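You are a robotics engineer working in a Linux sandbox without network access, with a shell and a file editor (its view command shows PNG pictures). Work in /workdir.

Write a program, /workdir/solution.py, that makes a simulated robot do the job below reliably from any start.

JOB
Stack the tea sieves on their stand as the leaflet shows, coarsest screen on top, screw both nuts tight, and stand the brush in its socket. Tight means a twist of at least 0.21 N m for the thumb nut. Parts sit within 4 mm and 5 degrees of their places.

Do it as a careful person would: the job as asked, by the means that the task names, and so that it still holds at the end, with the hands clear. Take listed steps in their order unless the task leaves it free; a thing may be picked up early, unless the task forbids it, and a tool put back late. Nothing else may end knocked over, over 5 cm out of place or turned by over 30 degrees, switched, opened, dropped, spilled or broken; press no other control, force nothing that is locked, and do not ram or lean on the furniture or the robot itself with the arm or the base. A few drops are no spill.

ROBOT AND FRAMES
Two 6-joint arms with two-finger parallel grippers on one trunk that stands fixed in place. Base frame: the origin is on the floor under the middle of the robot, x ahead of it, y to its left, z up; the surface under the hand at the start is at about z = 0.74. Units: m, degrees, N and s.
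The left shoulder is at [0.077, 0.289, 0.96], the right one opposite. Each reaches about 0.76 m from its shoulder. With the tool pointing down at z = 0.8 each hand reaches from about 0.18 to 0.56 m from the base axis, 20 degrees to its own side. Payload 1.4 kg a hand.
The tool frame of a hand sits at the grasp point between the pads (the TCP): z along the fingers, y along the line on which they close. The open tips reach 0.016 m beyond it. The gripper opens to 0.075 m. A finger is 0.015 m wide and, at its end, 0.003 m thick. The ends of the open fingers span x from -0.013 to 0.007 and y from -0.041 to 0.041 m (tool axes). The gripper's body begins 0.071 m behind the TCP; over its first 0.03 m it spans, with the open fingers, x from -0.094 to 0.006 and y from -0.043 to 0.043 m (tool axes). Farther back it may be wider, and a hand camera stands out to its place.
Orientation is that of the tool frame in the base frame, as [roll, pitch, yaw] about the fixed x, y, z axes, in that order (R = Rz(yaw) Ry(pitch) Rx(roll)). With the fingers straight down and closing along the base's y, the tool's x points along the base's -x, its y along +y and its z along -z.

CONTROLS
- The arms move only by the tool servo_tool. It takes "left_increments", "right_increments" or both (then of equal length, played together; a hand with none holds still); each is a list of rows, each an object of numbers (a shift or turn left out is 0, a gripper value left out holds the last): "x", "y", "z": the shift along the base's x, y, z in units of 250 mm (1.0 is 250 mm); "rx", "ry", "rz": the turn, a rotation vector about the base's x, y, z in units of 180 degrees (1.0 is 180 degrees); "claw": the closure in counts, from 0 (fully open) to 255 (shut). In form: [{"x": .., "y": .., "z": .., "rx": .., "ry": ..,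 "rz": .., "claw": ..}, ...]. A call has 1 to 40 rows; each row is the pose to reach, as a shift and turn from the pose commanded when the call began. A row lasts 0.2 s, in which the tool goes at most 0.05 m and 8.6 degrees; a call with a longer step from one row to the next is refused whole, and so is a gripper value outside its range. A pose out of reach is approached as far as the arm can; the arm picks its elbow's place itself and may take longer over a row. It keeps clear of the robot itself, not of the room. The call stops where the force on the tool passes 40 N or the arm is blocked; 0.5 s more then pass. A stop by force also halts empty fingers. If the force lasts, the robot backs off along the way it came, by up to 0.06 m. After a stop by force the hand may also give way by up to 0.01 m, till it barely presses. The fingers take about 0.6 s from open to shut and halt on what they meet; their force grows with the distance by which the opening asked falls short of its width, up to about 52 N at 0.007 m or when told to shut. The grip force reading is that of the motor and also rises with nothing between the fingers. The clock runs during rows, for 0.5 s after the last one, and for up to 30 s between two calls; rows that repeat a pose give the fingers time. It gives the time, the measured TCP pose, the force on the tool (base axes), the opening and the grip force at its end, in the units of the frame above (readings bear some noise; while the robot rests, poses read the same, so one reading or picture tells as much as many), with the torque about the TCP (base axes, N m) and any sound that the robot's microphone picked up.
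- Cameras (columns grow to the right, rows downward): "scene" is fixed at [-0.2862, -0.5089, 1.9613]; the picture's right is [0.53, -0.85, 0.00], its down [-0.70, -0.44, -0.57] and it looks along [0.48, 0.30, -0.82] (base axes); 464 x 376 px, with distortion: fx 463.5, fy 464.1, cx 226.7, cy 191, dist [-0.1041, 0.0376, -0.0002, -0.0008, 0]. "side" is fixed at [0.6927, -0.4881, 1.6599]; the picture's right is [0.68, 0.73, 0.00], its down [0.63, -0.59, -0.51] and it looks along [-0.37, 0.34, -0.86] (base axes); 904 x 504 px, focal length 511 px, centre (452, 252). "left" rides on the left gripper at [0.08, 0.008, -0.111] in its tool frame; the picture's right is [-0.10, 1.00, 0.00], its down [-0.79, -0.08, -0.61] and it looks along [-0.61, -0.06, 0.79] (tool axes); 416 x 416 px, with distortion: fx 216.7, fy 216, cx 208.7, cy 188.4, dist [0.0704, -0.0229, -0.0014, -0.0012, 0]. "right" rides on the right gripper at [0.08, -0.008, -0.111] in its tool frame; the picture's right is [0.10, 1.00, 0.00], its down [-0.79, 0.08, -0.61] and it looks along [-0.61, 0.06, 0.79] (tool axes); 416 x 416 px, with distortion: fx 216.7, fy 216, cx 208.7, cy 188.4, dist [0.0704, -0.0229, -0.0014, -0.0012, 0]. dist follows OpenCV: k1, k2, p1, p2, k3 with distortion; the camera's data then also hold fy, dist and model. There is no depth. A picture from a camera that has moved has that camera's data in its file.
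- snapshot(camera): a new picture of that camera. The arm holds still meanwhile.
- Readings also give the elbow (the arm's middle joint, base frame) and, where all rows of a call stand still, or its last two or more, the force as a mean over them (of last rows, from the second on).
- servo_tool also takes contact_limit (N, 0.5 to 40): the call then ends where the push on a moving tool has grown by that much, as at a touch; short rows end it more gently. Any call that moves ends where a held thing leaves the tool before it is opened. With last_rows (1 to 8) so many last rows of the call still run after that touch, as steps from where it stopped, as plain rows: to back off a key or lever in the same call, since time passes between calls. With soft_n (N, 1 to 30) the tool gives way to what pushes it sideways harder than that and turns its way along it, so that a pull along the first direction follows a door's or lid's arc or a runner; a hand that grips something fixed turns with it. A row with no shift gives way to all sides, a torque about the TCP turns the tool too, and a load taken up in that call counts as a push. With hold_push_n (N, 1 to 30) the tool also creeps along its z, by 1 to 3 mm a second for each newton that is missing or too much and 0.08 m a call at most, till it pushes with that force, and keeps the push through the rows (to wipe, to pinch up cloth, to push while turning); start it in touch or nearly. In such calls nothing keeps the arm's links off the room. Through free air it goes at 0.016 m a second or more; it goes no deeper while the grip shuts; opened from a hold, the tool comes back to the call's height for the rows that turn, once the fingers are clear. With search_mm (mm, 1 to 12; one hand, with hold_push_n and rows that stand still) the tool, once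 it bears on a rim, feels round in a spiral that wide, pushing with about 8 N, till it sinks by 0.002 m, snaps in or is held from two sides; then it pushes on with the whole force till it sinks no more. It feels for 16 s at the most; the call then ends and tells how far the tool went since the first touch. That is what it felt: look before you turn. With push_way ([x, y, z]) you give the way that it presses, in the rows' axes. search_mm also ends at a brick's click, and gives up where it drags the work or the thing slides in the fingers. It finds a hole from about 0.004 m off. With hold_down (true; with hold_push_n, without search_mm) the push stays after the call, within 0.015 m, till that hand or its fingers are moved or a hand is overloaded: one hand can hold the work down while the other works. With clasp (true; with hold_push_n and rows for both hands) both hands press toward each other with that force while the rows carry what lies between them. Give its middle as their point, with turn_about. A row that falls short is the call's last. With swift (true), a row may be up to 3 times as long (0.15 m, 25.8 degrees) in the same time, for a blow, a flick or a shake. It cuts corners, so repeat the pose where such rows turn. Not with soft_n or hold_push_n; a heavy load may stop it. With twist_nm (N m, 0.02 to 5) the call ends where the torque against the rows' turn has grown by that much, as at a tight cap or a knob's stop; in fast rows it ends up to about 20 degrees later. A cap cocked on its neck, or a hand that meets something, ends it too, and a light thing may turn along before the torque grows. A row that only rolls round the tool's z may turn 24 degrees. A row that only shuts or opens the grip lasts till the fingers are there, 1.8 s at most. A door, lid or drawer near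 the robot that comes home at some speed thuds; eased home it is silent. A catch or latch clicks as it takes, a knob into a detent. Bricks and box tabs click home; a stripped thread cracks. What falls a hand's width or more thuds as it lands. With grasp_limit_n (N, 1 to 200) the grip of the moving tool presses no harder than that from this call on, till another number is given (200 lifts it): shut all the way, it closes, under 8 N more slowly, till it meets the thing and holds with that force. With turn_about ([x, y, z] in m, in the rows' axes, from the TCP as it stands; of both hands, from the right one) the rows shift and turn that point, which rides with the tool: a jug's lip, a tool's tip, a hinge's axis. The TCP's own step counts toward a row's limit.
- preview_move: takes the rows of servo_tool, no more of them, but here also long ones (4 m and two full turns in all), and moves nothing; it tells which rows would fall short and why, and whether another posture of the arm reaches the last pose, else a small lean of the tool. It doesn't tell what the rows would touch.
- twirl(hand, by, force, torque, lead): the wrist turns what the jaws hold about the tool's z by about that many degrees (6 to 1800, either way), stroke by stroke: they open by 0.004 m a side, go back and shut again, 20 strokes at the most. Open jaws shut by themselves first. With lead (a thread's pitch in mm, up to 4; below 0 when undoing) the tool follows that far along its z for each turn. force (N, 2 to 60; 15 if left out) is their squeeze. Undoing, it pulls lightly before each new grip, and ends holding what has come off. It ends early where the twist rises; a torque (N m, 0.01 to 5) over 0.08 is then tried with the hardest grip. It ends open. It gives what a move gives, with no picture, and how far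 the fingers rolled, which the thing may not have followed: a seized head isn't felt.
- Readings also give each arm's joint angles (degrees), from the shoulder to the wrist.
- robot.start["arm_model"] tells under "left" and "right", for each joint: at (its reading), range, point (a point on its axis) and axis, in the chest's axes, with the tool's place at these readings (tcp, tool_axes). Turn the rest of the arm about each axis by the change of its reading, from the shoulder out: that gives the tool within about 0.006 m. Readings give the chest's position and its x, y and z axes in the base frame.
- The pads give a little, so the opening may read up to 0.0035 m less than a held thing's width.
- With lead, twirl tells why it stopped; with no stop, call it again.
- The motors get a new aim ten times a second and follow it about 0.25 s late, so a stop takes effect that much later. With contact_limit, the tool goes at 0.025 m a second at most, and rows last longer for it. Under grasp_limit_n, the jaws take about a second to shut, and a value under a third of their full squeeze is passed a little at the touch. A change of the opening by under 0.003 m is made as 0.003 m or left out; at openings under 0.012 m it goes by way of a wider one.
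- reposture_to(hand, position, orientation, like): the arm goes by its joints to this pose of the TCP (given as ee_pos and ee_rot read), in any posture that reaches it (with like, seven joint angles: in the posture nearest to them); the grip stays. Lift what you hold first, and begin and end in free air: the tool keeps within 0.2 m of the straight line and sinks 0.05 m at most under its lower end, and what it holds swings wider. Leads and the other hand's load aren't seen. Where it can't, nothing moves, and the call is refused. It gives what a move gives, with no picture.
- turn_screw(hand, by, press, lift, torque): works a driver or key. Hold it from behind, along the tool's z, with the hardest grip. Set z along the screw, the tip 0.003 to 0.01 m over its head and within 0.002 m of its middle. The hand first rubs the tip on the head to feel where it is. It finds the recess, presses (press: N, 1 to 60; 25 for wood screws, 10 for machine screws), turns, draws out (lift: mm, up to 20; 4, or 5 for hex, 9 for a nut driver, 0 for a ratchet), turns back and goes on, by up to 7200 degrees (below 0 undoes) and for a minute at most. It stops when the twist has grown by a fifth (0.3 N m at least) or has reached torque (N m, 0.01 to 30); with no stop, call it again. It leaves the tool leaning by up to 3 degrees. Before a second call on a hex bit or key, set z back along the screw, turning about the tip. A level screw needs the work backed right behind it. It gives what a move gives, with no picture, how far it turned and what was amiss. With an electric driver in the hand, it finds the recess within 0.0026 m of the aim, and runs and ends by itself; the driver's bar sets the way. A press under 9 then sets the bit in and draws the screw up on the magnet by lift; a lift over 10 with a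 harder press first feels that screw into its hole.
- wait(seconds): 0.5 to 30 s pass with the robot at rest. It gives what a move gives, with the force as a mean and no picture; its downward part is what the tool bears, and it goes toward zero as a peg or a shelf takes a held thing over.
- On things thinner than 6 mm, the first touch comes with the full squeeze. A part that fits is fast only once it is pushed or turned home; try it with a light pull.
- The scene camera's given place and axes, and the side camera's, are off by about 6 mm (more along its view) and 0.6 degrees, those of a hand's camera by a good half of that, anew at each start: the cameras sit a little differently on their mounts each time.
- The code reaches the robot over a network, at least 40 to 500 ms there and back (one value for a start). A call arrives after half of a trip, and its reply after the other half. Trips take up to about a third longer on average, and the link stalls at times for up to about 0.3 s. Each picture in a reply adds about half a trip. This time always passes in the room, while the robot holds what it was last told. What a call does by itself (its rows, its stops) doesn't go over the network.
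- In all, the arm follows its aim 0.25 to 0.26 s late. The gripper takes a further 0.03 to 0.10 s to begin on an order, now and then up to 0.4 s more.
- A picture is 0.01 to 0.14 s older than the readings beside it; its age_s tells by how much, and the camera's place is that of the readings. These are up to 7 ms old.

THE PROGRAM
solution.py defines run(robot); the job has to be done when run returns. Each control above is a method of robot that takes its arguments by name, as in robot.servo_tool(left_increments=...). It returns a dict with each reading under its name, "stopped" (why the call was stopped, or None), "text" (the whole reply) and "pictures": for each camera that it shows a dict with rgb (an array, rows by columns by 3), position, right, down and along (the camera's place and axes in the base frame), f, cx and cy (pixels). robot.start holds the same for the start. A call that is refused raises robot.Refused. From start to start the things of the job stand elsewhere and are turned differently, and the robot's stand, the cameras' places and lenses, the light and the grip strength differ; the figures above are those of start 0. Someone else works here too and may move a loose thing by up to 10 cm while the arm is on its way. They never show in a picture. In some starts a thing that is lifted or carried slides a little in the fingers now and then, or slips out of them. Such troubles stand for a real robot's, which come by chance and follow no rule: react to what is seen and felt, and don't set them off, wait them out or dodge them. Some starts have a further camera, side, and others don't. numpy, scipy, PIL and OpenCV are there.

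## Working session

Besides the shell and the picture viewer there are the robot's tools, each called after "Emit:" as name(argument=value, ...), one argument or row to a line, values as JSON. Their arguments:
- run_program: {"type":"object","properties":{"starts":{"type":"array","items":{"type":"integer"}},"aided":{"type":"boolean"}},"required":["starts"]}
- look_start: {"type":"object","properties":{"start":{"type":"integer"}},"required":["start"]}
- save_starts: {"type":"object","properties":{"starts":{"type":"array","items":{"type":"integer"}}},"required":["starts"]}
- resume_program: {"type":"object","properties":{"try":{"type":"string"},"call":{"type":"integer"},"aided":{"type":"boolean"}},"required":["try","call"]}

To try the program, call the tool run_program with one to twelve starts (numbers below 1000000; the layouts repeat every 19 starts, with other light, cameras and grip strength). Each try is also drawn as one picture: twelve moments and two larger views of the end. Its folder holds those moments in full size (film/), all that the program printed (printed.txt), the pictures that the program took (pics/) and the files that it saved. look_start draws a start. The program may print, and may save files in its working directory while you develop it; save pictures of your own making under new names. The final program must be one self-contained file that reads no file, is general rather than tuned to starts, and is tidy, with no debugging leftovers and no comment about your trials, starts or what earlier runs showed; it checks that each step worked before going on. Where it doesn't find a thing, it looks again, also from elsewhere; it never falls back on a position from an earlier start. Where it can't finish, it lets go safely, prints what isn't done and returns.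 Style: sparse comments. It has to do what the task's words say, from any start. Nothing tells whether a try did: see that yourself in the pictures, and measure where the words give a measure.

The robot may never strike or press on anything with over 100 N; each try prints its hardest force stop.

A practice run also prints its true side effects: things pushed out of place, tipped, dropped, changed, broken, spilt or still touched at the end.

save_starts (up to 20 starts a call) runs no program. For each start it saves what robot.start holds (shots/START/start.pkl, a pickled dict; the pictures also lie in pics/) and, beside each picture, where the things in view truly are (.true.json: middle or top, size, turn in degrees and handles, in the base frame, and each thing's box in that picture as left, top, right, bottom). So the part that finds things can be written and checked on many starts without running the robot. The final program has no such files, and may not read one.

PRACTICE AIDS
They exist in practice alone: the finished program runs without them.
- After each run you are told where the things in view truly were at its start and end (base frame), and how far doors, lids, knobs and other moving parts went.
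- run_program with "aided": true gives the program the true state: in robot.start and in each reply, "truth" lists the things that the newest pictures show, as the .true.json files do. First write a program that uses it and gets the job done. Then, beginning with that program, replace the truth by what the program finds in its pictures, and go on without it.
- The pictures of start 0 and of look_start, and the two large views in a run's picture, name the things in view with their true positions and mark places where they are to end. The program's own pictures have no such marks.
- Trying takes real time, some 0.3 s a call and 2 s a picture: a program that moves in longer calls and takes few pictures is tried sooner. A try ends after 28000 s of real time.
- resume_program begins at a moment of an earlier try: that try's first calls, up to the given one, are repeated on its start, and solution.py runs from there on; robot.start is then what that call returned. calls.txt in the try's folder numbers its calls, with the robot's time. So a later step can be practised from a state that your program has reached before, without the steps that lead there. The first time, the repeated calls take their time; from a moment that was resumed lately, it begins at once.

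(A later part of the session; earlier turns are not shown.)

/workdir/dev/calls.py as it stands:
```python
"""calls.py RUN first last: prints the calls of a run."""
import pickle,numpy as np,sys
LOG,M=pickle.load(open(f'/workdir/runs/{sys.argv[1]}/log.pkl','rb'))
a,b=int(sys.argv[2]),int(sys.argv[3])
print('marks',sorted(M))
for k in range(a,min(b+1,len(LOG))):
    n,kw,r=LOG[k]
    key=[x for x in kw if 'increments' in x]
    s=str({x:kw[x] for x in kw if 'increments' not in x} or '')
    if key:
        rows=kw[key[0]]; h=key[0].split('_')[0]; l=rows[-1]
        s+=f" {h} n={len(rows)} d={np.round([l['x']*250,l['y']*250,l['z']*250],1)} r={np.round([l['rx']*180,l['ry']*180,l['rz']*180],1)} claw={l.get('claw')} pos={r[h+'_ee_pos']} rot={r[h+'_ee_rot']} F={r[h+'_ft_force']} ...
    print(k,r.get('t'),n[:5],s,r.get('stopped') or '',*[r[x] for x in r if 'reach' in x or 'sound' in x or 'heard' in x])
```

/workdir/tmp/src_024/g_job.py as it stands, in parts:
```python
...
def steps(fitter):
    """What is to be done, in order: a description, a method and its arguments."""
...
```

```bash
cd /workdir && for n in 84 81 77 86; do echo == $n; grep -a -n "screw \|wring\|stroke False" runs/024_start$n/trace.txt | cut -c1-150; done
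```

```text
== 84
92:@243 screw left tilt 42 12 124
112:      @294 stroke False 2167 M 0.02 b 80 [0.2 0.6 2. ] 0.0283 0.83 
113:      @305 wring 0.39 2185 M 0.10 b 71 [ 0.2 -0.3 -0.4] 0.0442 0.84 
114:      @313 wring 0.06 2194 M 0.09 b 80 [0.6 0.3 0.1] 0.0445 0.87 
115:      @317 stroke False 2195 M 0.01 b 123 [1.7 1.3 2.1] 0.0288 0.85 
116:      @328 wring 0.02 2210 M 0.06 b 74 [-0.4 -0.5 -3.1] 0.0442 0.78 
117:      @331 stroke False 2211 M 0.05 b 124 [1.  1.9 2. ] 0.0286 0.78 
118:      @341 wring 0.03 2226 M 0.12 b 74 [ 0.8 -0.4 -2.8] 0.0445 0.87 
119:      @344 stroke False 2226 M -0.06 b 124 [1.1 1.3 1.2] 0.0286 0.87 
120:      @353 wring 0.12 2238 M 0.01 b 76 [-0.5  0.1 -2. ] 0.0445 0.87 
121:      @366 wring 0.36 2262 M 0.12 b 65 [ 0.3 -0.3 -2.6] 0.0445 0.88 
122:      @376 wring 0.21 2277 M 0.07 b 74 [ 1.2 -0.  -1.2] 0.0445 0.82 
123:      @385 wring 0.15 2289 M 0.08 b 77 [ 1.8 -0.7 -1.7] 0.0437 0.80 
124:      @403 wring 0.34 2328 M 0.05 b 49 [ 1.1 -1.1 -1.1] 0.044 0.84 
125:      @413 wring 0.24 2343 M 0.05 b 74 [ 0.3 -0.3 -0.6] 0.0445 0.82 
126:      @422 wring 0.29 2355 M -0.02 b 76 [ 0.5 -1.9 -0.6] 0.0437 0.90 
127:      @432 wring 0.28 2370 M 0.11 b 74 [ 1.4  0.2 -0.7] 0.0445 0.86 
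128:      @435 stroke False 2370 M 0.02 b 124 [2.  2.3 2. ] 0.0283 0.86 
129:      @446 wring 0.23 2388 M 0.09 b 71 [ 3.3 -1.8 -2.7] 0.0445 0.83 
130:      @457 wring 0.31 2406 M 0.04 b 71 [ 1.7 -0.2 -1.9] 0.0445 0.76 
131:      @468 wring 0.27 2424 M 0.06 b 71 [ 2.7 -0.7 -1.2] 0.0445 0.88 
132:      @478 wring 0.29 2439 M 0.09 b 74 [ 1.4  0.4 -0.2] 0.0437 0.83 
139:@507 screw left tilt 30 24 144
158:      @555 stroke False 2165 M 0.00 b 130 [1.4 1.8 1.4] 0.0283 0.86 
159:      @565 wring 0.37 2180 M 0.08 b 90 [-0.1  0.4 -3. ] 0.0442 0.78 
160:      @577 wring 0.41 2201 M 0.07 b 84 [ 1.5 -0.4 -1.1] 0.0442 0.86 
162:@579 screw left tilt 36 16 120
163:      @593 wring 0.28 2178 M 0.08 b 71 [ 1.5  0.6 -0.7] 0.0445 0.89 
164:      @604 wring 0.33 2196 M 0.08 b 71 [ 1.3 -0.3 -0.3] 0.0445 0.91 
165:      @611 wring 0.35 2202 M 0.10 b 83 [ 0.2  0.6 -1.4] 0.0437 0.92 
== 81
91:@244 screw right tilt 47 60 152
115:      @305 stroke False 2193 M -0.01 b 62 [ 0.3 -0.4  1.4] 0.0282 0.53! 
116:      @318 wring 0.35 2217 M 0.13 b 103 [ 1.7 -0.3  2.4] 0.0442 0.77 
117:      @327 wring 0.22 2232 M 0.08 b 111 [-0.1 -0.9 -1.2] 0.0445 0.70 
118:      @335 wring 0.24 2241 M 0.02 b 119 [0.7 1.5 1.4] 0.0438 0.74 
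119:      @344 wring 0.22 2256 M 0.08 b 112 [ 0.3 -0.7 -0.7] 0.0445 0.73 
120:      @351 wring 0.25 2262 M 0.15 b 121 [ 0.9  0.5 -1. ] 0.0442 0.76 
121:      @361 wring 0.23 2277 M -0.03 b 113 [ 2.6  2.8 -0.8] 0.0438 0.69 
122:      @372 wring 0.25 2295 M 0.14 b 109 [1.5 1.9 1.1] 0.0445 0.64 
123:      @382 wring 0.24 2313 M 0.12 b 109 [ 0.7  1.3 -0.2] 0.0445 0.75 
124:      @386 stroke False 2313 M 0.01 b 151 [-0.2  3.4  2.8] 0.0291 0.72 
125:      @397 wring 0.28 2328 M 0.12 b 111 [ 0.7  0.1 -1.5] 0.0438 0.69 
126:      @414 wring 0.37 2361 M -0.02 b 97 [ 2.7  1.8 -1.2] 0.0445 0.83 
127:      @426 wring 0.30 2382 M -0.01 b 107 [ 2.6  2.2 -1.3] 0.0438 0.76 
134:@454 screw left tilt 42 8 116
155:      @509 stroke False 2181 M 0.00 b 84 [-0.   0.8  2.9] 0.0288 0.76 
156:      @521 wring 0.21 2202 M -0.01 b 62 [ 3.2 -1.1 -0.9] 0.0445 0.90 
157:      @529 wring 0.40 2211 M 0.15 b 74 [-0.2  0.4 -1.2] 0.0445 0.90 
158:      @539 wring 0.39 2226 M 0.16 b 68 [ 1.6 -0.5 -1.2] 0.0438 0.90 
160:@541 screw right tilt 47 60 152
161:      @553 wring 0.42 2169 M 0.15 b 117 [0.7 0.1 1. ] 0.0435 0.60 
162:      @560 wring 0.37 2178 M 0.10 b 118 [ 0.9 -1.2  1.1] 0.0435 0.79 
== 77
95:@244 screw right tilt 22 72 192
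113:      @290 stroke False 2157 M 0.00 b 73 [ 2.1 -2.3  1.4] 0.0284 0.87 
114:      @303 wring 0.31 2178 M 0.04 b 132 [0.2 0.2 0.2] 0.0436 0.79 
115:      @311 wring 0.44 2187 M 0.08 b 144 [-0.2 -0.   0.6] 0.0442 0.97 
116:      @321 wring 0.54 2199 M 0.09 b 141 [-1.3  0.4 -2.3] 0.0444 0.84 
125:@353 screw left tilt 22 28 148
144:      @401 stroke False 2172 M 0.04 b 131 [0.8 2.1 2.1] 0.0284 0.88 
145:      @413 wring 0.38 2193 M 0.09 b 88 [ 0.2  1.9 -1.1] 0.0442 0.83 
146:      @422 wring 0.20 2205 M 0.12 b 97 [ 2.2  1.  -0.6] 0.0444 0.87 
147:      @434 wring 0.40 2229 M 0.09 b 85 [0.6 0.3 0.6] 0.0442 0.86 
148:      @443 wring 0.27 2244 M 0.06 b 94 [1.8 0.2 0.7] 0.0444 0.88 
149:      @452 wring 0.24 2259 M 0.07 b 94 [1.3 0.4 0.4] 0.0444 0.83 
150:      @460 wring 0.27 2271 M 0.03 b 96 [ 1.1  0.3 -0.2] 0.0436 0.85 
151:      @469 wring 0.31 2286 M 0.10 b 94 [ 1.3  0.7 -0.3] 0.0444 0.83 
152:      @476 wring 0.24 2295 M 0.10 b 100 [ 0.5  0.8 -0.3] 0.0438 0.82 
153:      @479 stroke False 2296 M -0.04 b 147 [1.1 1.5 0.7] 0.0284 0.82 
154:      @489 wring 0.28 2311 M 0.06 b 93 [ 1.7  0.4 -1.7] 0.0446 0.86 
155:      @499 wring 0.28 2326 M 0.09 b 94 [ 0.8  1.5 -1.8] 0.0436 0.85 
156:      @510 wring 0.32 2344 M 0.05 b 90 [ 0.8  1.2 -2.1] 0.0444 0.83 
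158:@512 screw left tilt 22 12 132
159:      @525 wring 0.50 2175 M 0.13 b 78 [0.8 1.6 0.8] 0.0444 0.94 
160:      @533 wring 0.35 2187 M 0.11 b 81 [ 0.8  1.  -0.1] 0.0442 0.93 
== 86
93:@229 screw right tilt 22 52 168
112:      @277 stroke False 2162 M 0.03 b 86 [0.5 0.1 0.9] 0.0285 0.76 
113:      @291 wring 0.42 2189 M 0.12 b 104 [ 0.4  1.5 -2.6] 0.0442 0.85 
114:      @298 wring 0.49 2198 M 0.15 b 122 [-0.2  1.4  1.2] 0.0438 0.93 
122:@327 screw left tilt 22 8 128
141:      @375 stroke False 2167 M 0.01 b 113 [0.6 1.8 1.9] 0.0285 0.86 
142:      @386 wring 0.40 2185 M 0.09 b 71 [ 0.3 -0.  -2.1] 0.0445 0.82 
143:      @394 wring 0.22 2194 M 0.06 b 80 [ 0.2 -0.2 -1.4] 0.0445 0.88 
144:      @405 wring 0.36 2215 M 0.11 b 68 [1.4 0.3 1.1] 0.0442 0.84 
145:      @413 wring 0.23 2227 M 0.08 b 77 [-0.4  0.6 -1.4] 0.0445 0.80 
146:      @425 wring 0.41 2251 M 0.07 b 65 [1.2 0.1 0.8] 0.0442 0.83 
147:      @433 wring 0.22 2263 M 0.14 b 77 [1.5 0.4 0.2] 0.0435 0.81 
148:      @445 wring 0.39 2284 M 0.10 b 68 [ 2.9  0.8 -1.7] 0.0442 0.84 
149:      @454 wring 0.30 2299 M 0.13 b 74 [ 0.9 -0.7  0.2] 0.0445 0.88 
150:      @457 stroke False 2300 M 0.00 b 127 [0.5 1.4 1.3] 0.0285 0.88 
151:      @467 wring 0.31 2315 M 0.06 b 73 [ 1.3  0.9 -3.8] 0.0445 0.81 
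152:      @477 wring 0.32 2330 M 0.05 b 73 [0.3 0.3 0.4] 0.0445 0.87 
153:      @487 wring 0.32 2345 M 0.05 b 74 [ 0.7 -0.4 -1.7] 0.0438 0.80 
155:@489 screw right tilt 22 56 168
156:      @509 wring 0.20 2190 M 0.11 b 103 [-0.3  1.1 -3.4] 0.0445 0.90 
157:      @516 wring 0.42 2196 M 0.11 b 127 [-1.1  0.9  0.6] 0.0438 0.81 
158:      @522 wring 0.42 2202 M 0.14 b 127 [-0.4  1.4  0.9] 0.0438 0.83 
```

```bash
cd /workdir && python dev/calls.py 024_start84 292 345 | cut -c1-235 | sed 's/left //; s/pos=\[[^]]*\] //' | tail -n +2
```

```text
292 621.2 servo  n=19 d=[ -7.6 -10.8  -2.7] r=[  4.2   2.4 111.9] claw=105 rot=[178.1, 39.5, -151.3] F=[-11.6, 8.3, -3.8] M=[-0.03, -0.03, -0.11] w=0.0442 
293 625.2 servo {'twist_nm': 0.18} n=18 d=[ 7.6 10.8  2.3] r=[  -4.2   -2.4 -111.9] claw=172 rot=[-179.8, 40.3, 165.8] F=[-1.9, 1.8, -1.4] M=[-0.01, -0.04, -0.03] w=0.0283 stopped in row 9 (left hand): 
294 626.1 repos {'hand': 'left', 'position': [0.554, 0.07969999999999998, 0.9143], 'orientation': [-179.8, 40.30000000000001, 165.8], 'like': [25.5, 35.4, 0.0, 79.5, 25.3, 97.1, 8.7]} 
295 627.5 servo  n=2 d=[-0.6 -1.8 -1.9] r=[0.5 0.2 7.9] claw=105 rot=[179.6, 40.4, 173.2] F=[-9.0, 5.8, -1.8] M=[0.03, -0.1, 0.0] w=0.0442 
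296 None snaps {'camera': 'left'} 
297 629.1 servo  n=2 d=[-1.2 -0.7 -2.6] r=[0.1 0.4 0.4] claw=None rot=[179.7, 40.3, 173.5] F=[-1.5, 0.4, 0.5] M=[0.0, -0.02, -0.08] w=0.0442 
298 631.0 servo {'grasp_limit_n': 200} n=2 d=[0. 0. 0.] r=[0. 0. 0.] claw=255 rot=[-179.9, 40.2, 174.0] F=[-2.1, 1.6, 0.1] M=[-0.09, 0.02, -0.06] w=0.0286 
299 632.1 servo  n=2 d=[0.7 1.3 2.7] r=[-0.2 -0.4 -3.3] claw=None rot=[179.5, 40.4, 171.0] F=[8.3, -5.5, 1.6] M=[0.18, 0.13, 0.13] w=0.0283 
300 633.2 servo  n=2 d=[0.2 0.4 0. ] r=[-0.1 -0.1 -3. ] claw=None rot=[-180.0, 40.6, 169.2] F=[9.2, -6.2, 1.9] M=[0.2, 0.16, 0.25] w=0.028 
301 634.4 servo  n=2 d=[0.2 0.4 0. ] r=[-0.1 -0.1 -3. ] claw=None rot=[-179.6, 40.6, 166.8] F=[-5.6, 1.4, 0.9] M=[-0.03, -0.01, 0.31] w=0.028 
302 635.5 servo  n=2 d=[0.2 0.4 0. ] r=[-0.1 -0.1 -3. ] claw=None rot=[-179.6, 40.7, 164.6] F=[1.7, -1.2, 2.1] M=[-0.05, 0.04, 0.36] w=0.028 
303 636.6 servo  n=2 d=[0.2 0.4 0.1] r=[-0.1 -0.1 -3. ] claw=None rot=[-179.1, 40.7, 161.7] F=[0.3, -1.4, 2.5] M=[0.03, 0.08, 0.52] w=0.0283 
304 637.7 servo  n=2 d=[0.3 0.4 0.1] r=[-0.1 -0.1 -3. ] claw=None rot=[-178.9, 40.8, 159.1] F=[1.7, -0.6, 2.8] M=[-0.06, 0.12, 0.51] w=0.0283 
305 639.1 servo {'grasp_limit_n': 200} n=2 d=[0. 0. 0.] r=[0. 0. 0.] claw=105 rot=[-179.6, 40.7, 156.5] F=[1.8, -1.9, 0.9] M=[0.0, 0.02, 0.09] w=0.0442 
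306 640.6 servo  n=4 d=[-0.9 -2.4 -0.3] r=[ 0.6  0.3 18. ] claw=105 rot=[179.8, 40.4, 173.3] F=[-4.4, 2.1, -0.7] M=[-0.04, -0.01, -0.04] w=0.0442 
307 None snaps {'camera': 'left'} 
308 642.2 servo  n=2 d=[-1.5 -1.4 -2.9] r=[0.3 0.5 0.3] claw=None rot=[179.8, 39.8, 173.6] F=[-1.7, 0.7, -0.2] M=[-0.02, 0.0, -0.05] w=0.0442 
309 644.1 servo {'grasp_limit_n': 200} n=2 d=[0. 0. 0.] r=[0. 0. 0.] claw=255 rot=[179.3, 39.8, 173.3] F=[0.5, -0.8, 1.8] M=[0.21, 0.02, 0.04] w=0.0288 
310 645.2 servo  n=2 d=[1.2 1.4 2.9] r=[-0.4 -0.5 -3.3] claw=None rot=[179.6, 40.1, 172.0] F=[-2.5, 0.3, 0.0] M=[-0.02, -0.05, 0.18] w=0.0288 
311 646.3 servo  n=2 d=[0.2 0.4 0. ] r=[-0.1 -0.1 -3. ] claw=None rot=[179.8, 39.9, 169.2] F=[1.4, -2.0, 0.9] M=[-0.02, 0.02, 0.25] w=0.0286 
312 647.4 servo  n=2 d=[0.2 0.4 0. ] r=[-0.1 -0.1 -3. ] claw=None rot=[179.9, 40.1, 165.4] F=[2.1, -1.8, 2.4] M=[-0.14, 0.01, 0.05] w=0.0283 
313 648.8 servo {'grasp_limit_n': 200} n=2 d=[0. 0. 0.] r=[0. 0. 0.] claw=105 rot=[180.0, 40.1, 165.1] F=[1.3, -1.1, 0.2] M=[-0.02, 0.03, 0.08] w=0.0445 
314 651.1 servo  n=8 d=[-0.6 -5.7  0.7] r=[ 1.5  0.9 45.4] claw=105 rot=[178.0, 39.2, -151.4] F=[-9.0, 6.6, -3.0] M=[-0.04, -0.06, -0.05] w=0.0445 
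315 None snaps {'camera': 'left'} 
316 653.7 servo {'twist_nm': 0.18} n=18 d=[ 8.  11.9  2.2] r=[  -4.2   -2.5 -111.9] claw=172 rot=[178.4, 39.7, -152.0] F=[-3.5, 3.0, -1.4] M=[0.03, -0.02, -0.07] w=0.0288 stopped in row 3 (left hand): 
317 654.6 repos {'hand': 'left', 'position': [0.5539, 0.07489999999999997, 0.9148000000000001], 'orientation': [178.4, 39.700000000000024, -152.0], 'like': [31.3, 51.7, 0.0, 48.4, 58.5, 124.4, 53.2]} 
318 657.0 servo  n=7 d=[-1.2  3.3 -2.6] r=[ -0.8  -0.6 -35.4] claw=105 rot=[179.4, 39.9, 173.1] F=[7.3, -4.1, 1.3] M=[0.06, 0.11, 0.06] w=0.0437 
319 None snaps {'camera': 'left'} 
320 658.6 servo  n=2 d=[ 0.8  1.9 -0.1] r=[-0.2 -0.3  0.1] claw=None rot=[179.4, 40.0, 173.1] F=[3.4, -1.8, 0.8] M=[0.01, 0.04, 0.02] w=0.0437 
321 659.7 servo  n=2 d=[-0.4  0.3 -1.4] r=[0.  0.  0.2] claw=None rot=[179.4, 40.3, 173.4] F=[2.0, -1.6, 1.0] M=[0.03, 0.05, -0.02] w=0.0437 
322 661.0 servo {'grasp_limit_n': 200} n=2 d=[0. 0. 0.] r=[0. 0. 0.] claw=255 rot=[179.7, 40.1, 173.4] F=[-2.0, 1.1, 0.3] M=[-0.16, -0.02, -0.06] w=0.0291 
323 662.1 servo  n=2 d=[ 0.3 -1.   2.2] r=[ 0.1  0.2 -3.2] claw=None rot=[-180.0, 39.8, 171.9] F=[-0.1, -0.8, -1.1] M=[-0.07, -0.05, 0.21] w=0.0288 
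324 663.3 servo  n=2 d=[ 0.2  0.3 -0. ] r=[-0.1 -0.1 -3. ] claw=None rot=[-179.9, 40.0, 169.1] F=[2.8, -0.8, -0.2] M=[-0.19, 0.02, 0.14] w=0.0288 
325 664.4 servo  n=2 d=[ 0.2  0.2 -0. ] r=[-0.1 -0.1 -3. ] claw=None rot=[-179.8, 40.0, 165.6] F=[2.9, -2.7, 0.8] M=[-0.05, -0.06, 0.13] w=0.0286 
326 665.5 servo  n=2 d=[ 0.2  0.2 -0. ] r=[-0.1 -0.  -3. ] claw=None rot=[-179.8, 40.1, 162.7] F=[2.4, -1.1, 0.3] M=[-0.17, 0.05, 0.08] w=0.0286 
327 666.7 servo  n=2 d=[0.2 0.3 0. ] r=[-0.1 -0.1 -3. ] claw=None rot=[-179.5, 40.2, 160.1] F=[3.1, -2.1, 0.4] M=[-0.22, -0.09, 0.09] w=0.0283 
328 668.0 servo {'grasp_limit_n': 200} n=2 d=[0. 0. 0.] r=[0. 0. 0.] claw=105 rot=[-179.8, 40.2, 159.3] F=[3.3, -0.9, 0.0] M=[0.0, 0.03, 0.06] w=0.0442 
329 670.5 servo  n=9 d=[-1.6 -6.5  0.5] r=[ 1.8  1.1 51.4] claw=105 rot=[178.1, 39.2, -151.4] F=[-5.8, 5.3, -2.0] M=[-0.04, -0.02, -0.05] w=0.0442 
330 672.6 servo {'twist_nm': 0.18} n=18 d=[ 8.  10.4  2.1] r=[  -4.2   -2.4 -111.9] claw=172 rot=[178.4, 39.7, -151.3] F=[-4.4, 3.4, -2.1] M=[-0.01, 0.05, -0.07] w=0.0286 stopped in row 3 (left hand): t
331 673.5 repos {'hand': 'left', 'position': [0.554, 0.07580000000000003, 0.9149], 'orientation': [178.39999999999998, 39.699999999999996, -151.30000000000004], 'like': [31.3, 52.3, 0.0, 47.3, 59.5, 124.6, 54.0]} 
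332 676.0 servo  n=7 d=[-0.7  2.2 -2.5] r=[ -0.8  -0.5 -36.2] claw=105 rot=[179.1, 39.8, 173.0] F=[8.1, -4.6, 1.7] M=[0.05, 0.08, 0.08] w=0.0437 
333 None snaps {'camera': 'left'} 
334 677.6 servo  n=2 d=[0.8 2.2 0.6] r=[-0.4 -0.4  0.1] claw=None rot=[179.5, 39.7, 173.4] F=[1.2, -1.1, -0.4] M=[-0.01, 0.01, 0.02] w=0.0437 
335 679.4 servo {'grasp_limit_n': 200} n=2 d=[0. 0. 0.] r=[0. 0. 0.] claw=255 rot=[-179.8, 40.3, 173.7] F=[2.2, -1.8, -0.2] M=[0.13, 0.08, 0.0] w=0.0291 
336 680.6 servo  n=2 d=[-0.6 -0.2 -0.1] r=[ 0.4  0.3 -3. ] claw=None rot=[-179.9, 40.2, 172.2] F=[1.1, -2.4, 0.3] M=[-0.14, 0.06, 0.23] w=0.0291 
337 681.7 servo  n=2 d=[ 0.2  0.2 -0. ] r=[-0.1 -0.1 -3. ] claw=None rot=[179.9, 40.1, 169.2] F=[2.6, -2.7, 0.0] M=[-0.17, 0.07, 0.13] w=0.0288 
338 682.8 servo  n=2 d=[ 0.2  0.1 -0. ] r=[-0.1 -0.1 -3. ] claw=None rot=[-179.8, 40.1, 166.0] F=[-4.9, 2.1, 0.1] M=[0.08, 0.04, 0.26] w=0.0286 
339 684.0 servo  n=2 d=[ 0.2  0.1 -0. ] r=[-0.1 -0.1 -3. ] claw=None rot=[-179.8, 40.6, 162.5] F=[2.6, -1.9, 0.4] M=[-0.1, -0.03, 0.07] w=0.0286 
340 685.1 servo  n=2 d=[0.2 0.2 0. ] r=[-0.1 -0.1 -3. ] claw=None rot=[-179.7, 40.4, 160.3] F=[0.9, -0.2, 1.0] M=[-0.14, -0.15, 0.26] w=0.0283 
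341 686.4 servo {'grasp_limit_n': 200} n=2 d=[0. 0. 0.] r=[0. 0. 0.] claw=105 rot=[-179.6, 40.4, 159.5] F=[1.5, -1.4, -0.6] M=[0.01, -0.07, 0.11] w=0.0445 
342 689.1 servo  n=9 d=[-1.8 -6.5  0.6] r=[ 1.8  1.1 51.4] claw=105 rot=[177.9, 39.4, -151.4] F=[-11.8, 8.4, -3.5] M=[-0.12, -0.04, -0.03] w=0.0445 
343 690.9 servo {'twist_nm': 0.18} n=18 d=[ 8.  10.2  2.1] r=[  -4.2   -2.4 -111.9] claw=172 rot=[178.2, 39.4, -151.3] F=[-7.8, 5.9, -3.9] M=[-0.04, 0.0, -0.1] w=0.0286 stopped in row 3 (left hand): th
344 691.9 repos {'hand': 'left', 'position': [0.5539, 0.07490000000000002, 0.9141000000000001], 'orientation': [178.19999999999996, 39.40000000000002, -151.3], 'like': [31.3, 52.8, 0.0, 46.5, 60.2, 124.5, 54.3]} 
345 694.2 servo  n=7 d=[-0.6  3.1 -1.7] r=[ -0.9  -0.8 -36.3] claw=105 rot=[179.5, 39.7, 173.3] F=[5.4, -3.3, 1.3] M=[0.04, 0.03, 0.1] w=0.0437 
```

```bash
cd /workdir && cat > dev/nuts.py <<'EOF'
"""nuts.py RUN...: per nut, the free-running reading (last 10 free strokes) and the highest reading that held for two steps."""
import sys,re,numpy as np
for run in sys.argv[1:]:
    groups=[]
    for l in open(f'/workdir/runs/{run}/trace.txt',errors='ignore'):
        w=l.split()
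        if len(w)>1 and w[1]=='screw': groups.append(([],[]))
        elif len(w)>2 and w[1]=='stroke' and w[2]=='True': groups[-1][0].append(float(w[5]))
        elif len(w)>2 and w[1]=='wring': groups[-1][1].append(float(w[2])+0.12)
    if len(groups)==3: groups=[(groups[0][0],groups[0][1]+groups[2][1]),groups[1]]
    print(run,' | '.join('free %.2f (max %.2f) peak %.2f net %.2f'%(np.median(f),max(f),max(p),max(p)-np.median(f)) for f,p in groups if f and p))
EOF
python dev/nuts.py $(cd runs; ls -d 024_*)
```

```text
024_start75 free 0.12 (max 0.28) peak 0.57 net 0.45 | free 0.11 (max 0.22) peak 0.56 net 0.45
024_start76 free 0.12 (max 0.20) peak 0.62 net 0.49 | free 0.14 (max 0.19) peak 0.72 net 0.58
024_start77 free 0.11 (max 0.16) peak 0.66 net 0.55 | free 0.11 (max 0.18) peak 0.52 net 0.42
024_start78 free 0.12 (max 0.24) peak 0.54 net 0.42 | free 0.12 (max 0.23) peak 0.59 net 0.47
024_start79 free 0.10 (max 0.13) peak 0.55 net 0.46 | free 0.12 (max 0.20) peak 0.52 net 0.40
024_start80 free 0.12 (max 0.23) peak 0.59 net 0.47 | free 0.15 (max 0.22) peak 0.57 net 0.42
024_start81 free 0.10 (max 0.29) peak 0.54 net 0.44 | free 0.08 (max 0.26) peak 0.52 net 0.44
024_start82 free 0.11 (max 0.19) peak 0.59 net 0.47 | free 0.13 (max 0.21) peak 0.57 net 0.44
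024_start83 free 0.20 (max 0.24) peak 0.62 net 0.42 | free 0.12 (max 0.19) peak 0.58 net 0.46
024_start84 free 0.18 (max 0.27) peak 0.51 net 0.33 | free 0.15 (max 0.25) peak 0.53 net 0.39
024_start85 free 0.10 (max 0.22) peak 0.62 net 0.52 | free 0.11 (max 0.24) peak 0.53 net 0.42
024_start86 free 0.11 (max 0.21) peak 0.61 net 0.50 | free 0.15 (max 0.22) peak 0.53 net 0.38
```

```bash
cd /workdir && cat src/a_geom.py src/b_shapes.py
```

```text
"""Stacks the tea sieves on their stand, clamps them and stands the brush in its socket."""
import copy
import functools
import itertools
import re

import cv2
import numpy as np
from scipy.sparse.csgraph import dijkstra
from scipy.spatial.transform import Rotation

HANDS = ("left", "right")
SIDE = {"left": 1, "right": -1}
TABLE = 0.74
UP = np.array([0.0, 0.0, 1.0])


# ---------------------------------------------------------------- geometry

def turn(axis, angle):
    """Rotation matrices about a coordinate axis; the angle (radians) may be an array."""
    c, s = np.cos(angle), np.sin(angle)
    i, j = (axis + 1) % 3, (axis + 2) % 3
    R = np.zeros(np.shape(angle) + (3, 3))
    R[..., axis, axis] = 1
    R[..., i, i], R[..., i, j], R[..., j, i], R[..., j, j] = c, -s, s, c
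    return R


def rigid(p=(0, 0, 0), R=np.eye(3)):
    p = np.asarray(p, float)
    T = np.zeros(np.broadcast_shapes(p.shape[:-1], R.shape[:-2]) + (4, 4))
    T[..., :3, :3], T[..., :3, 3], T[..., 3, 3] = R, p, 1
    return T


def inverse(T):
    R = np.swapaxes(T[..., :3, :3], -1, -2)
    return rigid(-(R @ T[..., :3, 3:])[..., 0], R)


def apply(T, points):
    return np.asarray(points) @ T[:3, :3].T + T[:3, 3]


def twist(v):
    v = np.array(v, float)
    return rigid(v[..., :3], Rotation.from_rotvec(v[..., 3:]).as_matrix())


def untwist(T):
    return np.concatenate([T[..., :3, 3], rotvec(T)], -1)


def adjoint(T):
    R = T[:3, :3]
    return np.block([[R, np.cross(T[:3, 3], R.T).T], [np.zeros((3, 3)), R]])


def spread(mm, degrees):
    """Covariance of a twist, from its deviations along and about each axis."""
    return np.diag(np.r_[np.broadcast_to(mm, 3) / 1000, np.radians(np.broadcast_to(degrees, 3))] ** 2 + 1e-14)


def rotvec(R):
    return Rotation.from_matrix(R[..., :3, :3]).as_rotvec()


def shifted(T, d):
    return rigid(d) @ T


def raised(T, dz):
    return shifted(T, UP * dz)


def turned_about(T, point, R):
    return rigid(point, R) @ shifted(T, -np.asarray(point))


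def yaw_of(T):
    return np.arctan2(T[1, 0], T[0, 0])


def tilt_of(T):
    return np.degrees(np.arccos(np.clip(T[2, 2], -1, 1)))


def wrap(angle):
    return (angle + np.pi) % (2 * np.pi) - np.pi


def unit(v):
    return v / (np.linalg.norm(v, axis=-1, keepdims=True) + 1e-12)


def pointing(azimuth, tilt, lean=0.0):
    """Tool axes: fingers down, tipped ahead by tilt and sideways by lean, facing azimuth (degrees)."""
    return turn(2, np.radians(azimuth)) @ turn(0, np.radians(lean)) @ turn(1, np.pi - np.radians(tilt))


def between(A, B, step=0.01, angle=4.0, least=1):
    """Poses on the straight way from A to B, without A."""
    d, r = B[:3, 3] - A[:3, 3], rotvec(B @ inverse(A))
    n = int(np.ceil(max(1, least, np.linalg.norm(d) / step, np.degrees(np.linalg.norm(r)) / angle)))
    u = np.arange(1, n + 1)[:, None] / n
    return rigid(A[:3, 3] + u * d, Rotation.from_rotvec(u * r).as_matrix() @ A[:3, :3])


# ---------------------------------------------------------------- arm kinematics

SHOULDER, UPPER_ARM, FOREARM, ELBOW_BEND, WRIST = 0.02, 0.264, 0.2523, np.radians(13.76), 0.074
WRIST_TO_TCP = np.array([0.044, 0.0, 0.166])
JOINT_LOW = np.radians([-140, -88, 13.76, -88, -88, -118])
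JOINT_HIGH = np.radians([140, 118, 175, 88, 88, 118])


def arm_base(hand):
    return np.array([0.06, 0.3 * SIDE[hand], 0.96])


def forward(hand, q):
    """Tool poses for joint angles q (..., 6), signed alike for both arms."""
    a2, a3, a4 = q[..., 1], q[..., 1] + q[..., 2] - ELBOW_BEND, q[..., 1] + q[..., 2] + q[..., 3]
    r = SHOULDER + UPPER_ARM * np.sin(a2) + FOREARM * np.sin(a3) + WRIST * np.sin(a4)
    z = UPPER_ARM * np.cos(a2) + FOREARM * np.cos(a3) + WRIST * np.cos(a4)
    R = turn(2, q[..., 0]) @ turn(1, a4) @ turn(0, q[..., 4]) @ turn(2, q[..., 5])
    wrist = np.stack([r * np.cos(q[..., 0]), r * np.sin(q[..., 0]), z], -1)
    return rigid(arm_base(hand) + wrist + R @ WRIST_TO_TCP, R)


def joints(hand, T):
    """Joint angles for tool poses; the elbow comes out beyond straight where a pose is too far."""
    w = T[..., :3, 3] - T[..., :3, :3] @ WRIST_TO_TCP - arm_base(hand)
    q1 = np.arctan2(w[..., 1], w[..., 0])
    R = turn(2, -q1) @ T[..., :3, :3]
    a4 = np.arctan2(R[..., 0, 2], R[..., 2, 2]) % (2 * np.pi)
    q5 = -np.arcsin(np.clip(R[..., 1, 2], -1, 1))
    q6 = np.arctan2(R[..., 1, 0], R[..., 1, 1])
    r = np.hypot(w[..., 0], w[..., 1]) - SHOULDER - WRIST * np.sin(a4)
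    z = w[..., 2] - WRIST * np.cos(a4)
    c = (r * r + z * z - UPPER_ARM ** 2 - FOREARM ** 2) / (2 * UPPER_ARM * FOREARM)
    bend = np.arccos(np.clip(c, -1, 1)) - np.maximum(c - 1, 0)
    q2 = np.arctan2(r, z) - np.arctan2(FOREARM * np.sin(bend), UPPER_ARM + FOREARM * np.cos(bend))
    q3 = bend + ELBOW_BEND
    return np.stack([q1, q2, q3, a4 - q2 - q3, q5, q6], -1)


def read_pose(reply, hand):
    R = Rotation.from_euler("xyz", reply[hand + "_ee_rot"], degrees=True).as_matrix()
    return rigid(reply[hand + "_ee_pos"], R)


# ---------------------------------------------------------------- shapes
# A part's origin is the middle of its underside. An edge's colour is its Lab step from outside to inside.

LIGHT, DARK, ANY = (1, 0, 0), (-1, 0, 0), (0, 0, 0)
GREEN, WOOD, BRASS = (0, -1, -0.5), (0, -0.5, 1), (0, -0.3, 1)
NEAR, FAR = 1, -1
STUDS = np.array([[0.08, 0.0], [-0.08, 0.0]])
SOCKET, HOLDER = np.array([0.078, -0.0465]), np.array([0.085, -0.031])
TRAY_FLOOR = 0.004


class Circle:
    def __init__(self, z, r, colour, facing=0, at=(0, 0)):
        self.centre, self.r, self.colour, self.facing = np.array([*at, z]), r, colour, facing

    def marks(self, eye, spacing):
        """Points on the edge, with the ways along it and out of it."""
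        a = np.linspace(0, 2 * np.pi, max(12, int(2 * np.pi * self.r / spacing)), endpoint=False)
        out = np.stack([np.cos(a), np.sin(a), 0 * a], -1)
        return self.centre + self.r * out, np.cross(UP, out), out


class Flanks:
    facing = 0

    def __init__(self, low, high, r, colour, at=(0, 0)):
        self.low, self.high, self.r, self.colour, self.at = low, high, r, colour, np.array([*at, 0])

    def marks(self, eye, spacing):
        d = eye - self.at
        away = np.hypot(d[0], d[1])
        n = max(3, int((self.high - self.low) / spacing * away / np.hypot(away, d[2] - self.high)))
        a = np.arctan2(d[1], d[0]) + np.repeat([1, -1], n) * np.arccos(min(self.r / away, 1))
        out = np.stack([np.cos(a), np.sin(a), 0 * a], -1)
        z = np.tile(self.low + (np.arange(n) + 0.5) / n * (self.high - self.low), 2)
        return self.at + self.r * out + z[:, None] * UP, np.tile(UP, (2 * n, 1)), out


class Seam:
    """The near half of a change of colour round a shaft, with the outside below."""
    facing = 0

    def __init__(self, z, r, colour):
        self.z, self.r, self.colour = z, r, colour

    def marks(self, eye, spacing):
        a = np.arctan2(eye[1], eye[0]) + np.linspace(-0.9, 0.9, max(3, int(2 * self.r / spacing)))
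        way = np.stack([np.cos(a), np.sin(a), 0 * a], -1)
        return self.r * way + self.z * UP, np.cross(UP, way), np.tile(-UP, (len(a), 1))


class Line:
    def __init__(self, a, b, out, colour, facing=0):
        self.a, self.b, self.out, self.colour, self.facing = np.array(a), np.array(b), out, colour, facing

    def marks(self, eye, spacing):
        n = max(2, int(np.linalg.norm(self.b - self.a) / spacing))
        u = (np.arange(n)[:, None] + 0.5) / n
        return self.a + u * (self.b - self.a), np.tile(unit(self.b - self.a), (n, 1)), np.tile(self.out, (n, 1))


def rectangle(a, b, z, colour, facing=0, corner=0.003):
    return [edge for s in (1, -1) for edge in (
        Line((s * a, corner - b, z), (s * a, b - corner, z), (s, 0, 0), colour, facing),
        Line((corner - a, s * b, z), (a - corner, s * b, z), (0, s, 0), colour, facing))]


class Tube:
    def __init__(self, low, high, outer, inner=-1.0, at=(0, 0)):
        self.low, self.high, self.outer, self.inner, self.at = low, high, outer, inner, np.array(at)

    def distance(self, p):
        r = np.hypot(p[..., 0] - self.at[0], p[..., 1] - self.at[1])
        return beyond(np.maximum(r - self.outer, self.inner - r),
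                      np.maximum(p[..., 2] - self.high, self.low - p[..., 2]))

    def balls(self):
        if self.outer < 0.012:
            return np.array([(*self.at, z, self.outer) for z in np.arange(self.low + self.outer, self.high, 0.008)])
        return np.array([(self.outer * np.cos(a), self.outer * np.sin(a), z, 0) for z in (self.low, self.high)
                         for a in np.arange(0, 2 * np.pi, 0.012 / self.outer)])

    def blocks(self, p, way, start, end, pad):
        t = (np.array([[self.low - pad], [self.high + pad]]) - p[:, 2]) / way[:, 2]
        a, b = np.maximum(t.min(0), start), np.minimum(t.max(0), end)
        q, e = p[:, :2] - self.at, way[:, :2]
        nearest = np.clip(-(q * e).sum(1) / (e * e).sum(1), a, b)
        r = np.linalg.norm(q + e * np.stack([nearest, a, b])[..., None], axis=-1)
        return (b > a) & (r[0] < self.outer + pad) & (r[1:].max(0) > self.inner - pad)


class Box:
    def __init__(self, low, high):
        self.low, self.high = np.array(low), np.array(high)

    def distance(self, p):
        d = np.maximum(p - self.high, self.low - p)
        return beyond(beyond(d[..., 0], d[..., 1]), d[..., 2])

    def balls(self):
        r = (self.high[2] - self.low[2]) / 2
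        x, y = (np.linspace(self.low[k] + r, self.high[k] - r, n) for k, n in ((0, 19), (1, 3)))
        return np.array([(a, b, self.low[2] + r, r) for a in x for b in y])

    def blocks(self, p, way, start, end, pad):
        t = np.stack([self.low - pad - p, self.high + pad - p]) / way
        return np.minimum(t.max(0).min(1), end) > np.maximum(t.min(0).max(1), start)


def beyond(a, b):
    return np.hypot(np.maximum(a, 0), np.maximum(b, 0)) + np.minimum(np.maximum(a, b), 0)


class Shape:
    """Edges and solids of a part. rest is its height over the table at first, sure a convincing likeness, telling
    the numbers of the edges that tell which way round it stands, and tumbles the tilts at which it may land."""

    def __init__(self, radius, height, edges, solids, faint=(), rest=TRAY_FLOOR, sure=0.42, round_=True,
                 telling=range(99), tumbles=(0, 8, 16, 25, 34, 43), tint=None):
        self.radius, self.height, self.solids, self.tint = radius, height, solids, tint
        self.edges, self.clear_edges = [*edges, *faint], len(edges)
        self.rest, self.sure, self.round, self.telling, self.tumbles = rest, sure, round_, telling, tumbles

    def lying(self, ways):
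        """Poses for rows of x, y, the level under the part, its bearing and its tilt (for the bar, a roll)."""
        R, middle = turn(2, ways[:, 3]) @ turn(int(self.round), ways[:, 4]), UP * self.height / 2
        lift = 100 - np.min([solid.distance(middle - 100 * R[:, 2]) for solid in self.solids], 0)
        return rigid(ways[:, :3] + lift[:, None] * UP - R @ middle, R)

    def outline(self, eye, spacing):
        """Marks seen from eye: place, way along (the inside to its left), colour, edge number, whether it must show."""
        parts = []
        for k, edge in enumerate(self.edges):
            p, along, out = edge.marks(eye, spacing)
            to_eye = unit(eye - p)
            keep = ((out * to_eye).sum(1) - 0.05) * edge.facing * to_eye[:, 2] >= 0
            along = along * np.where((np.cross(out, along) * to_eye).sum(1) < 0, -1, 1)[:, None]
            colour = unit(np.array(edge.colour, float))
            parts.append(np.c_[p, along, np.tile([*colour, k, k < self.clear_edges], (len(p), 1))][keep])
        return np.concatenate(parts)

    def hides(self, eye, p, pad):
        length = np.linalg.norm(eye - p, axis=1)
        way = (eye - p) / length[:, None] + 1e-9
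        start = 0.003 if pad <= 0 else 0.002 + pad
        return np.any([np.zeros(len(p), bool)] + [s.blocks(p, way, start, length, pad) for s in self.solids], 0)


def rim(z):
    return [Circle(z - 0.0008, 0.051, LIGHT, NEAR), Circle(z - 0.0002, 0.0506, LIGHT, FAR),
            Circle(z - 0.0002, 0.0474, ANY, NEAR), Circle(z - 0.0008, 0.047, DARK, FAR)]


def screen(colour):
    return Shape(0.0452, 0.024,
                 [Circle(0.0055, 0.0452, colour, FAR), Circle(0.003, 0.0452, colour, NEAR),
                  Circle(0.0055, 0.0385, -np.array(colour), NEAR), Circle(0.024, 0.0063, colour, FAR),
                  Flanks(0.008, 0.023, 0.0063, colour)],
                 [Tube(0, 0.005, 0.0452), Tube(0, 0.024, 0.0063)])


def bar(colour, rest):
    return Shape(0.098, 0.01,
                 rectangle(0.096, 0.019, 0.01, colour, FAR) + rectangle(0.096, 0.019, 0.0, colour, NEAR)
                 + [Circle(0.01, 0.0122, (-1, 0, -0.5))] + [Circle(0.01, 0.0046, DARK, 0, at) for at in STUDS],
                 [Box((-0.096, -0.019, 0), (0.096, 0.019, 0.01))], rest=rest, sure=0.33, round_=False)


def brush(r, colour, head, **more):
    return Shape(0.01, 0.101,
                 [Flanks(0.002, 0.03, r, colour), Flanks(0.03, 0.063, r, colour),
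                  Circle(0.0005, r - 0.0003, colour, NEAR), *head],
                 [Tube(0, 0.077, 0.0068), Tube(0.077, 0.101, 0.0085)],
                 sure=0.33, tumbles=(0, 0, 30, 60, 82, 87, 90, 90, 90, 93, 98), **more)


def tray(a, b, pink=(0, 1, -0.6)):
    rims = [Box(*np.sort([(s * x, s * y, 0), (s * a, s * b, 0.0115)], 0))
            for s in (1, -1) for x, y in ((a - 0.004, -b), (-a, b - 0.004))]
    blocks = [Box((x - 0.004, 0.002, 0), (x + 0.004, 0.048, 0.016)) for x in (-0.05, 0.05)]
    return Shape(np.hypot(a, b), 0.024,
                 rectangle(a, b, 0.012, pink, FAR, 0.014) + rectangle(a, b, 0.007, pink, NEAR, 0.014)
                 + [Flanks(0.006, 0.023, 0.012, WOOD, HOLDER), Circle(0.024, 0.012, WOOD, FAR, HOLDER),
                    Circle(0.004, 0.012, WOOD, NEAR, HOLDER)],
                 [Box((-a, -b, 0), (a, b, TRAY_FLOOR)), Tube(0, 0.024, 0.012, 0.0075, HOLDER), *rims, *blocks],
                 rest=0.0, sure=0.3, round_=False, telling=range(8, 11), tumbles=())


SHAPES = {
    "tray": tray(0.1125, 0.0575),
    "stand": Shape(
        0.119, 0.17,
        rectangle(0.1, 0.065, 0.0093, GREEN, FAR) + rectangle(0.0995, 0.0645, 0.004, GREEN, NEAR)
        + [Circle(0.0143, 0.0527, DARK, FAR), Flanks(0.012, 0.032, 0.0118, (0, 1, 1), SOCKET),
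           Circle(0.0343, 0.0118, (0.5, 1, 1), FAR, SOCKET), Circle(0.0343, 0.0075, DARK, 0, SOCKET)]
        + [edge for at in STUDS for edge in (
            Circle(0.015, 0.0074, (1, 1, 0), 0, at), Flanks(0.02, 0.075, 0.0039, ANY, at),
            Flanks(0.075, 0.138, 0.0039, ANY, at), Circle(0.147, 0.0068, ANY, FAR, at),
            Flanks(0.152, 0.168, 0.0038, ANY, at), Circle(0.17, 0.003, ANY, FAR, at))],
        [Box((-0.1, -0.065, 0), (0.1, 0.065, 0.009)), Tube(0, 0.0343, 0.0118, 0.0075, SOCKET)]
        + [solid for at in STUDS for solid in (Tube(0, 0.17, 0.0039, at=at), Tube(0.143, 0.147, 0.0068, at=at))],
        [Circle(0.0143, 0.0565, LIGHT, NEAR), Circle(0.01, 0.0565, DARK, NEAR), Circle(0.0143, 0.0527, DARK, NEAR)],
        rest=0.0, sure=0.28, round_=False, telling=range(9, 12), tumbles=()),
    "pan": Shape(0.051, 0.03, rim(0.03), [Tube(0, 0.0295, 0.051, 0.047), Tube(0, 0.002, 0.051)],
                 [Flanks(0.003, 0.027, 0.051, ANY)], sure=0.38),
    "ring": Shape(0.051, 0.042, rim(0.042) + [Circle(0.011, 0.0377, (-1, 0, -1))],
                  [Tube(0.008, 0.0415, 0.051, 0.047), Tube(0, 0.011, 0.046, 0.038)],
                  [Flanks(0.01, 0.039, 0.051, ANY)]),
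    "fine screen": screen((0, 0.4, -1)),
    "medium screen": screen((0.3, 0, 1)),
    "coarse screen": screen((0, 1, 0.6)),
    "lid": Shape(0.051, 0.034,
                 [Circle(0.011, 0.051, ANY), Flanks(0.014, 0.032, 0.0076, DARK),
                  Circle(0.0335, 0.0076, DARK, FAR), Circle(0.012, 0.0076, DARK, NEAR)],
                 [Tube(0.008, 0.011, 0.051), Tube(0, 0.011, 0.046), Tube(0.01, 0.0335, 0.0076)], sure=0.5),
    "bar": bar(ANY, 0.0),
    "bar on blocks": bar(WOOD, 0.016),
    "nut": Shape(0.0145, 0.016,
                 [Circle(0.016, 0.0145, BRASS, FAR), Circle(0.006, 0.0145, BRASS, NEAR),
                  Flanks(0.007, 0.015, 0.0145, BRASS),
                  Circle(0.016, 0.004, DARK), Circle(0.0, 0.004, DARK), Circle(0.0, 0.009, LIGHT, FAR)],
                 [Tube(0.006, 0.016, 0.0145), Tube(0, 0.006, 0.009)],
                 [Circle(0.016, 0.0143, ANY, NEAR), Circle(0.0, 0.009, ANY, NEAR)],
                 tumbles=(0, 25, 47, 90, 90, 155, 180)),
    "brush": brush(0.0069, ANY, [Flanks(0.066, 0.076, 0.0072, ANY), Seam(0.065, 0.0071, (0.2, -0.4, -1)),
                                 Seam(0.077, 0.0071, (-1, 0, 1))]),
    "fallen brush": brush(0.0065, LIGHT, [Seam(0.0645, 0.0069, (-0.4, -1, -0.4)), Seam(0.0785, 0.0072, (0.6, 1, 0.6))],
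                          telling=(3, 4), tint=(0.25, 0.43)),
}

PLINTH = Box((-0.07, -0.44, 0.8), (0.165, 0.44, 0.86))
ARM_FEET = [Tube(0.86, 1.0, 0.068, at=arm_base(hand)[:2]) for hand in HANDS]

# A finger in the tool's frame: z, x of its back, thickness.
FINGER = np.array([[0.016, -0.003, 0.003], [0.004, -0.016, 0.005], [-0.016, -0.036, 0.008],
                   [-0.036, -0.058, 0.016], [-0.046, -0.092, 0.021], [-0.07, -0.092, 0.023]])
FINGER_FRONT, OPEN = 0.006, 0.075


def open_fingers():
    z, x = [0.0135, 0.008, 0.0, -0.01, -0.02, -0.03], [-0.0065, -0.0112, -0.0183, -0.0248, -0.0311, -0.0375]
    back = np.c_[x, np.full(6, OPEN / 2), z]
    z, y = [0.0135, 0.006, -0.004, -0.016, -0.028, -0.04], [0.0009, 0.0027, 0.0044, 0.0067, 0.0118, 0.0168]
    front = np.c_[np.full(6, FINGER_FRONT), OPEN / 2 + np.array(y), z]
    tip = np.array([[0.0027, OPEN / 2 + 0.0005, 0.016], [0.0027, OPEN / 2 + 0.002, 0.016]])
    return Shape(0.06, 0, [Line(a * (1, s, 1), b * (1, s, 1), np.multiply(out, (1, s, 1)), DARK)
                           for line, out in ((back, (-1, -1, 0)), (front, (0, 1, 0)), (tip, (0, 0, 1)))
                           for a, b in zip(line, line[1:]) for s in (1, -1)], [], round_=False)
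```

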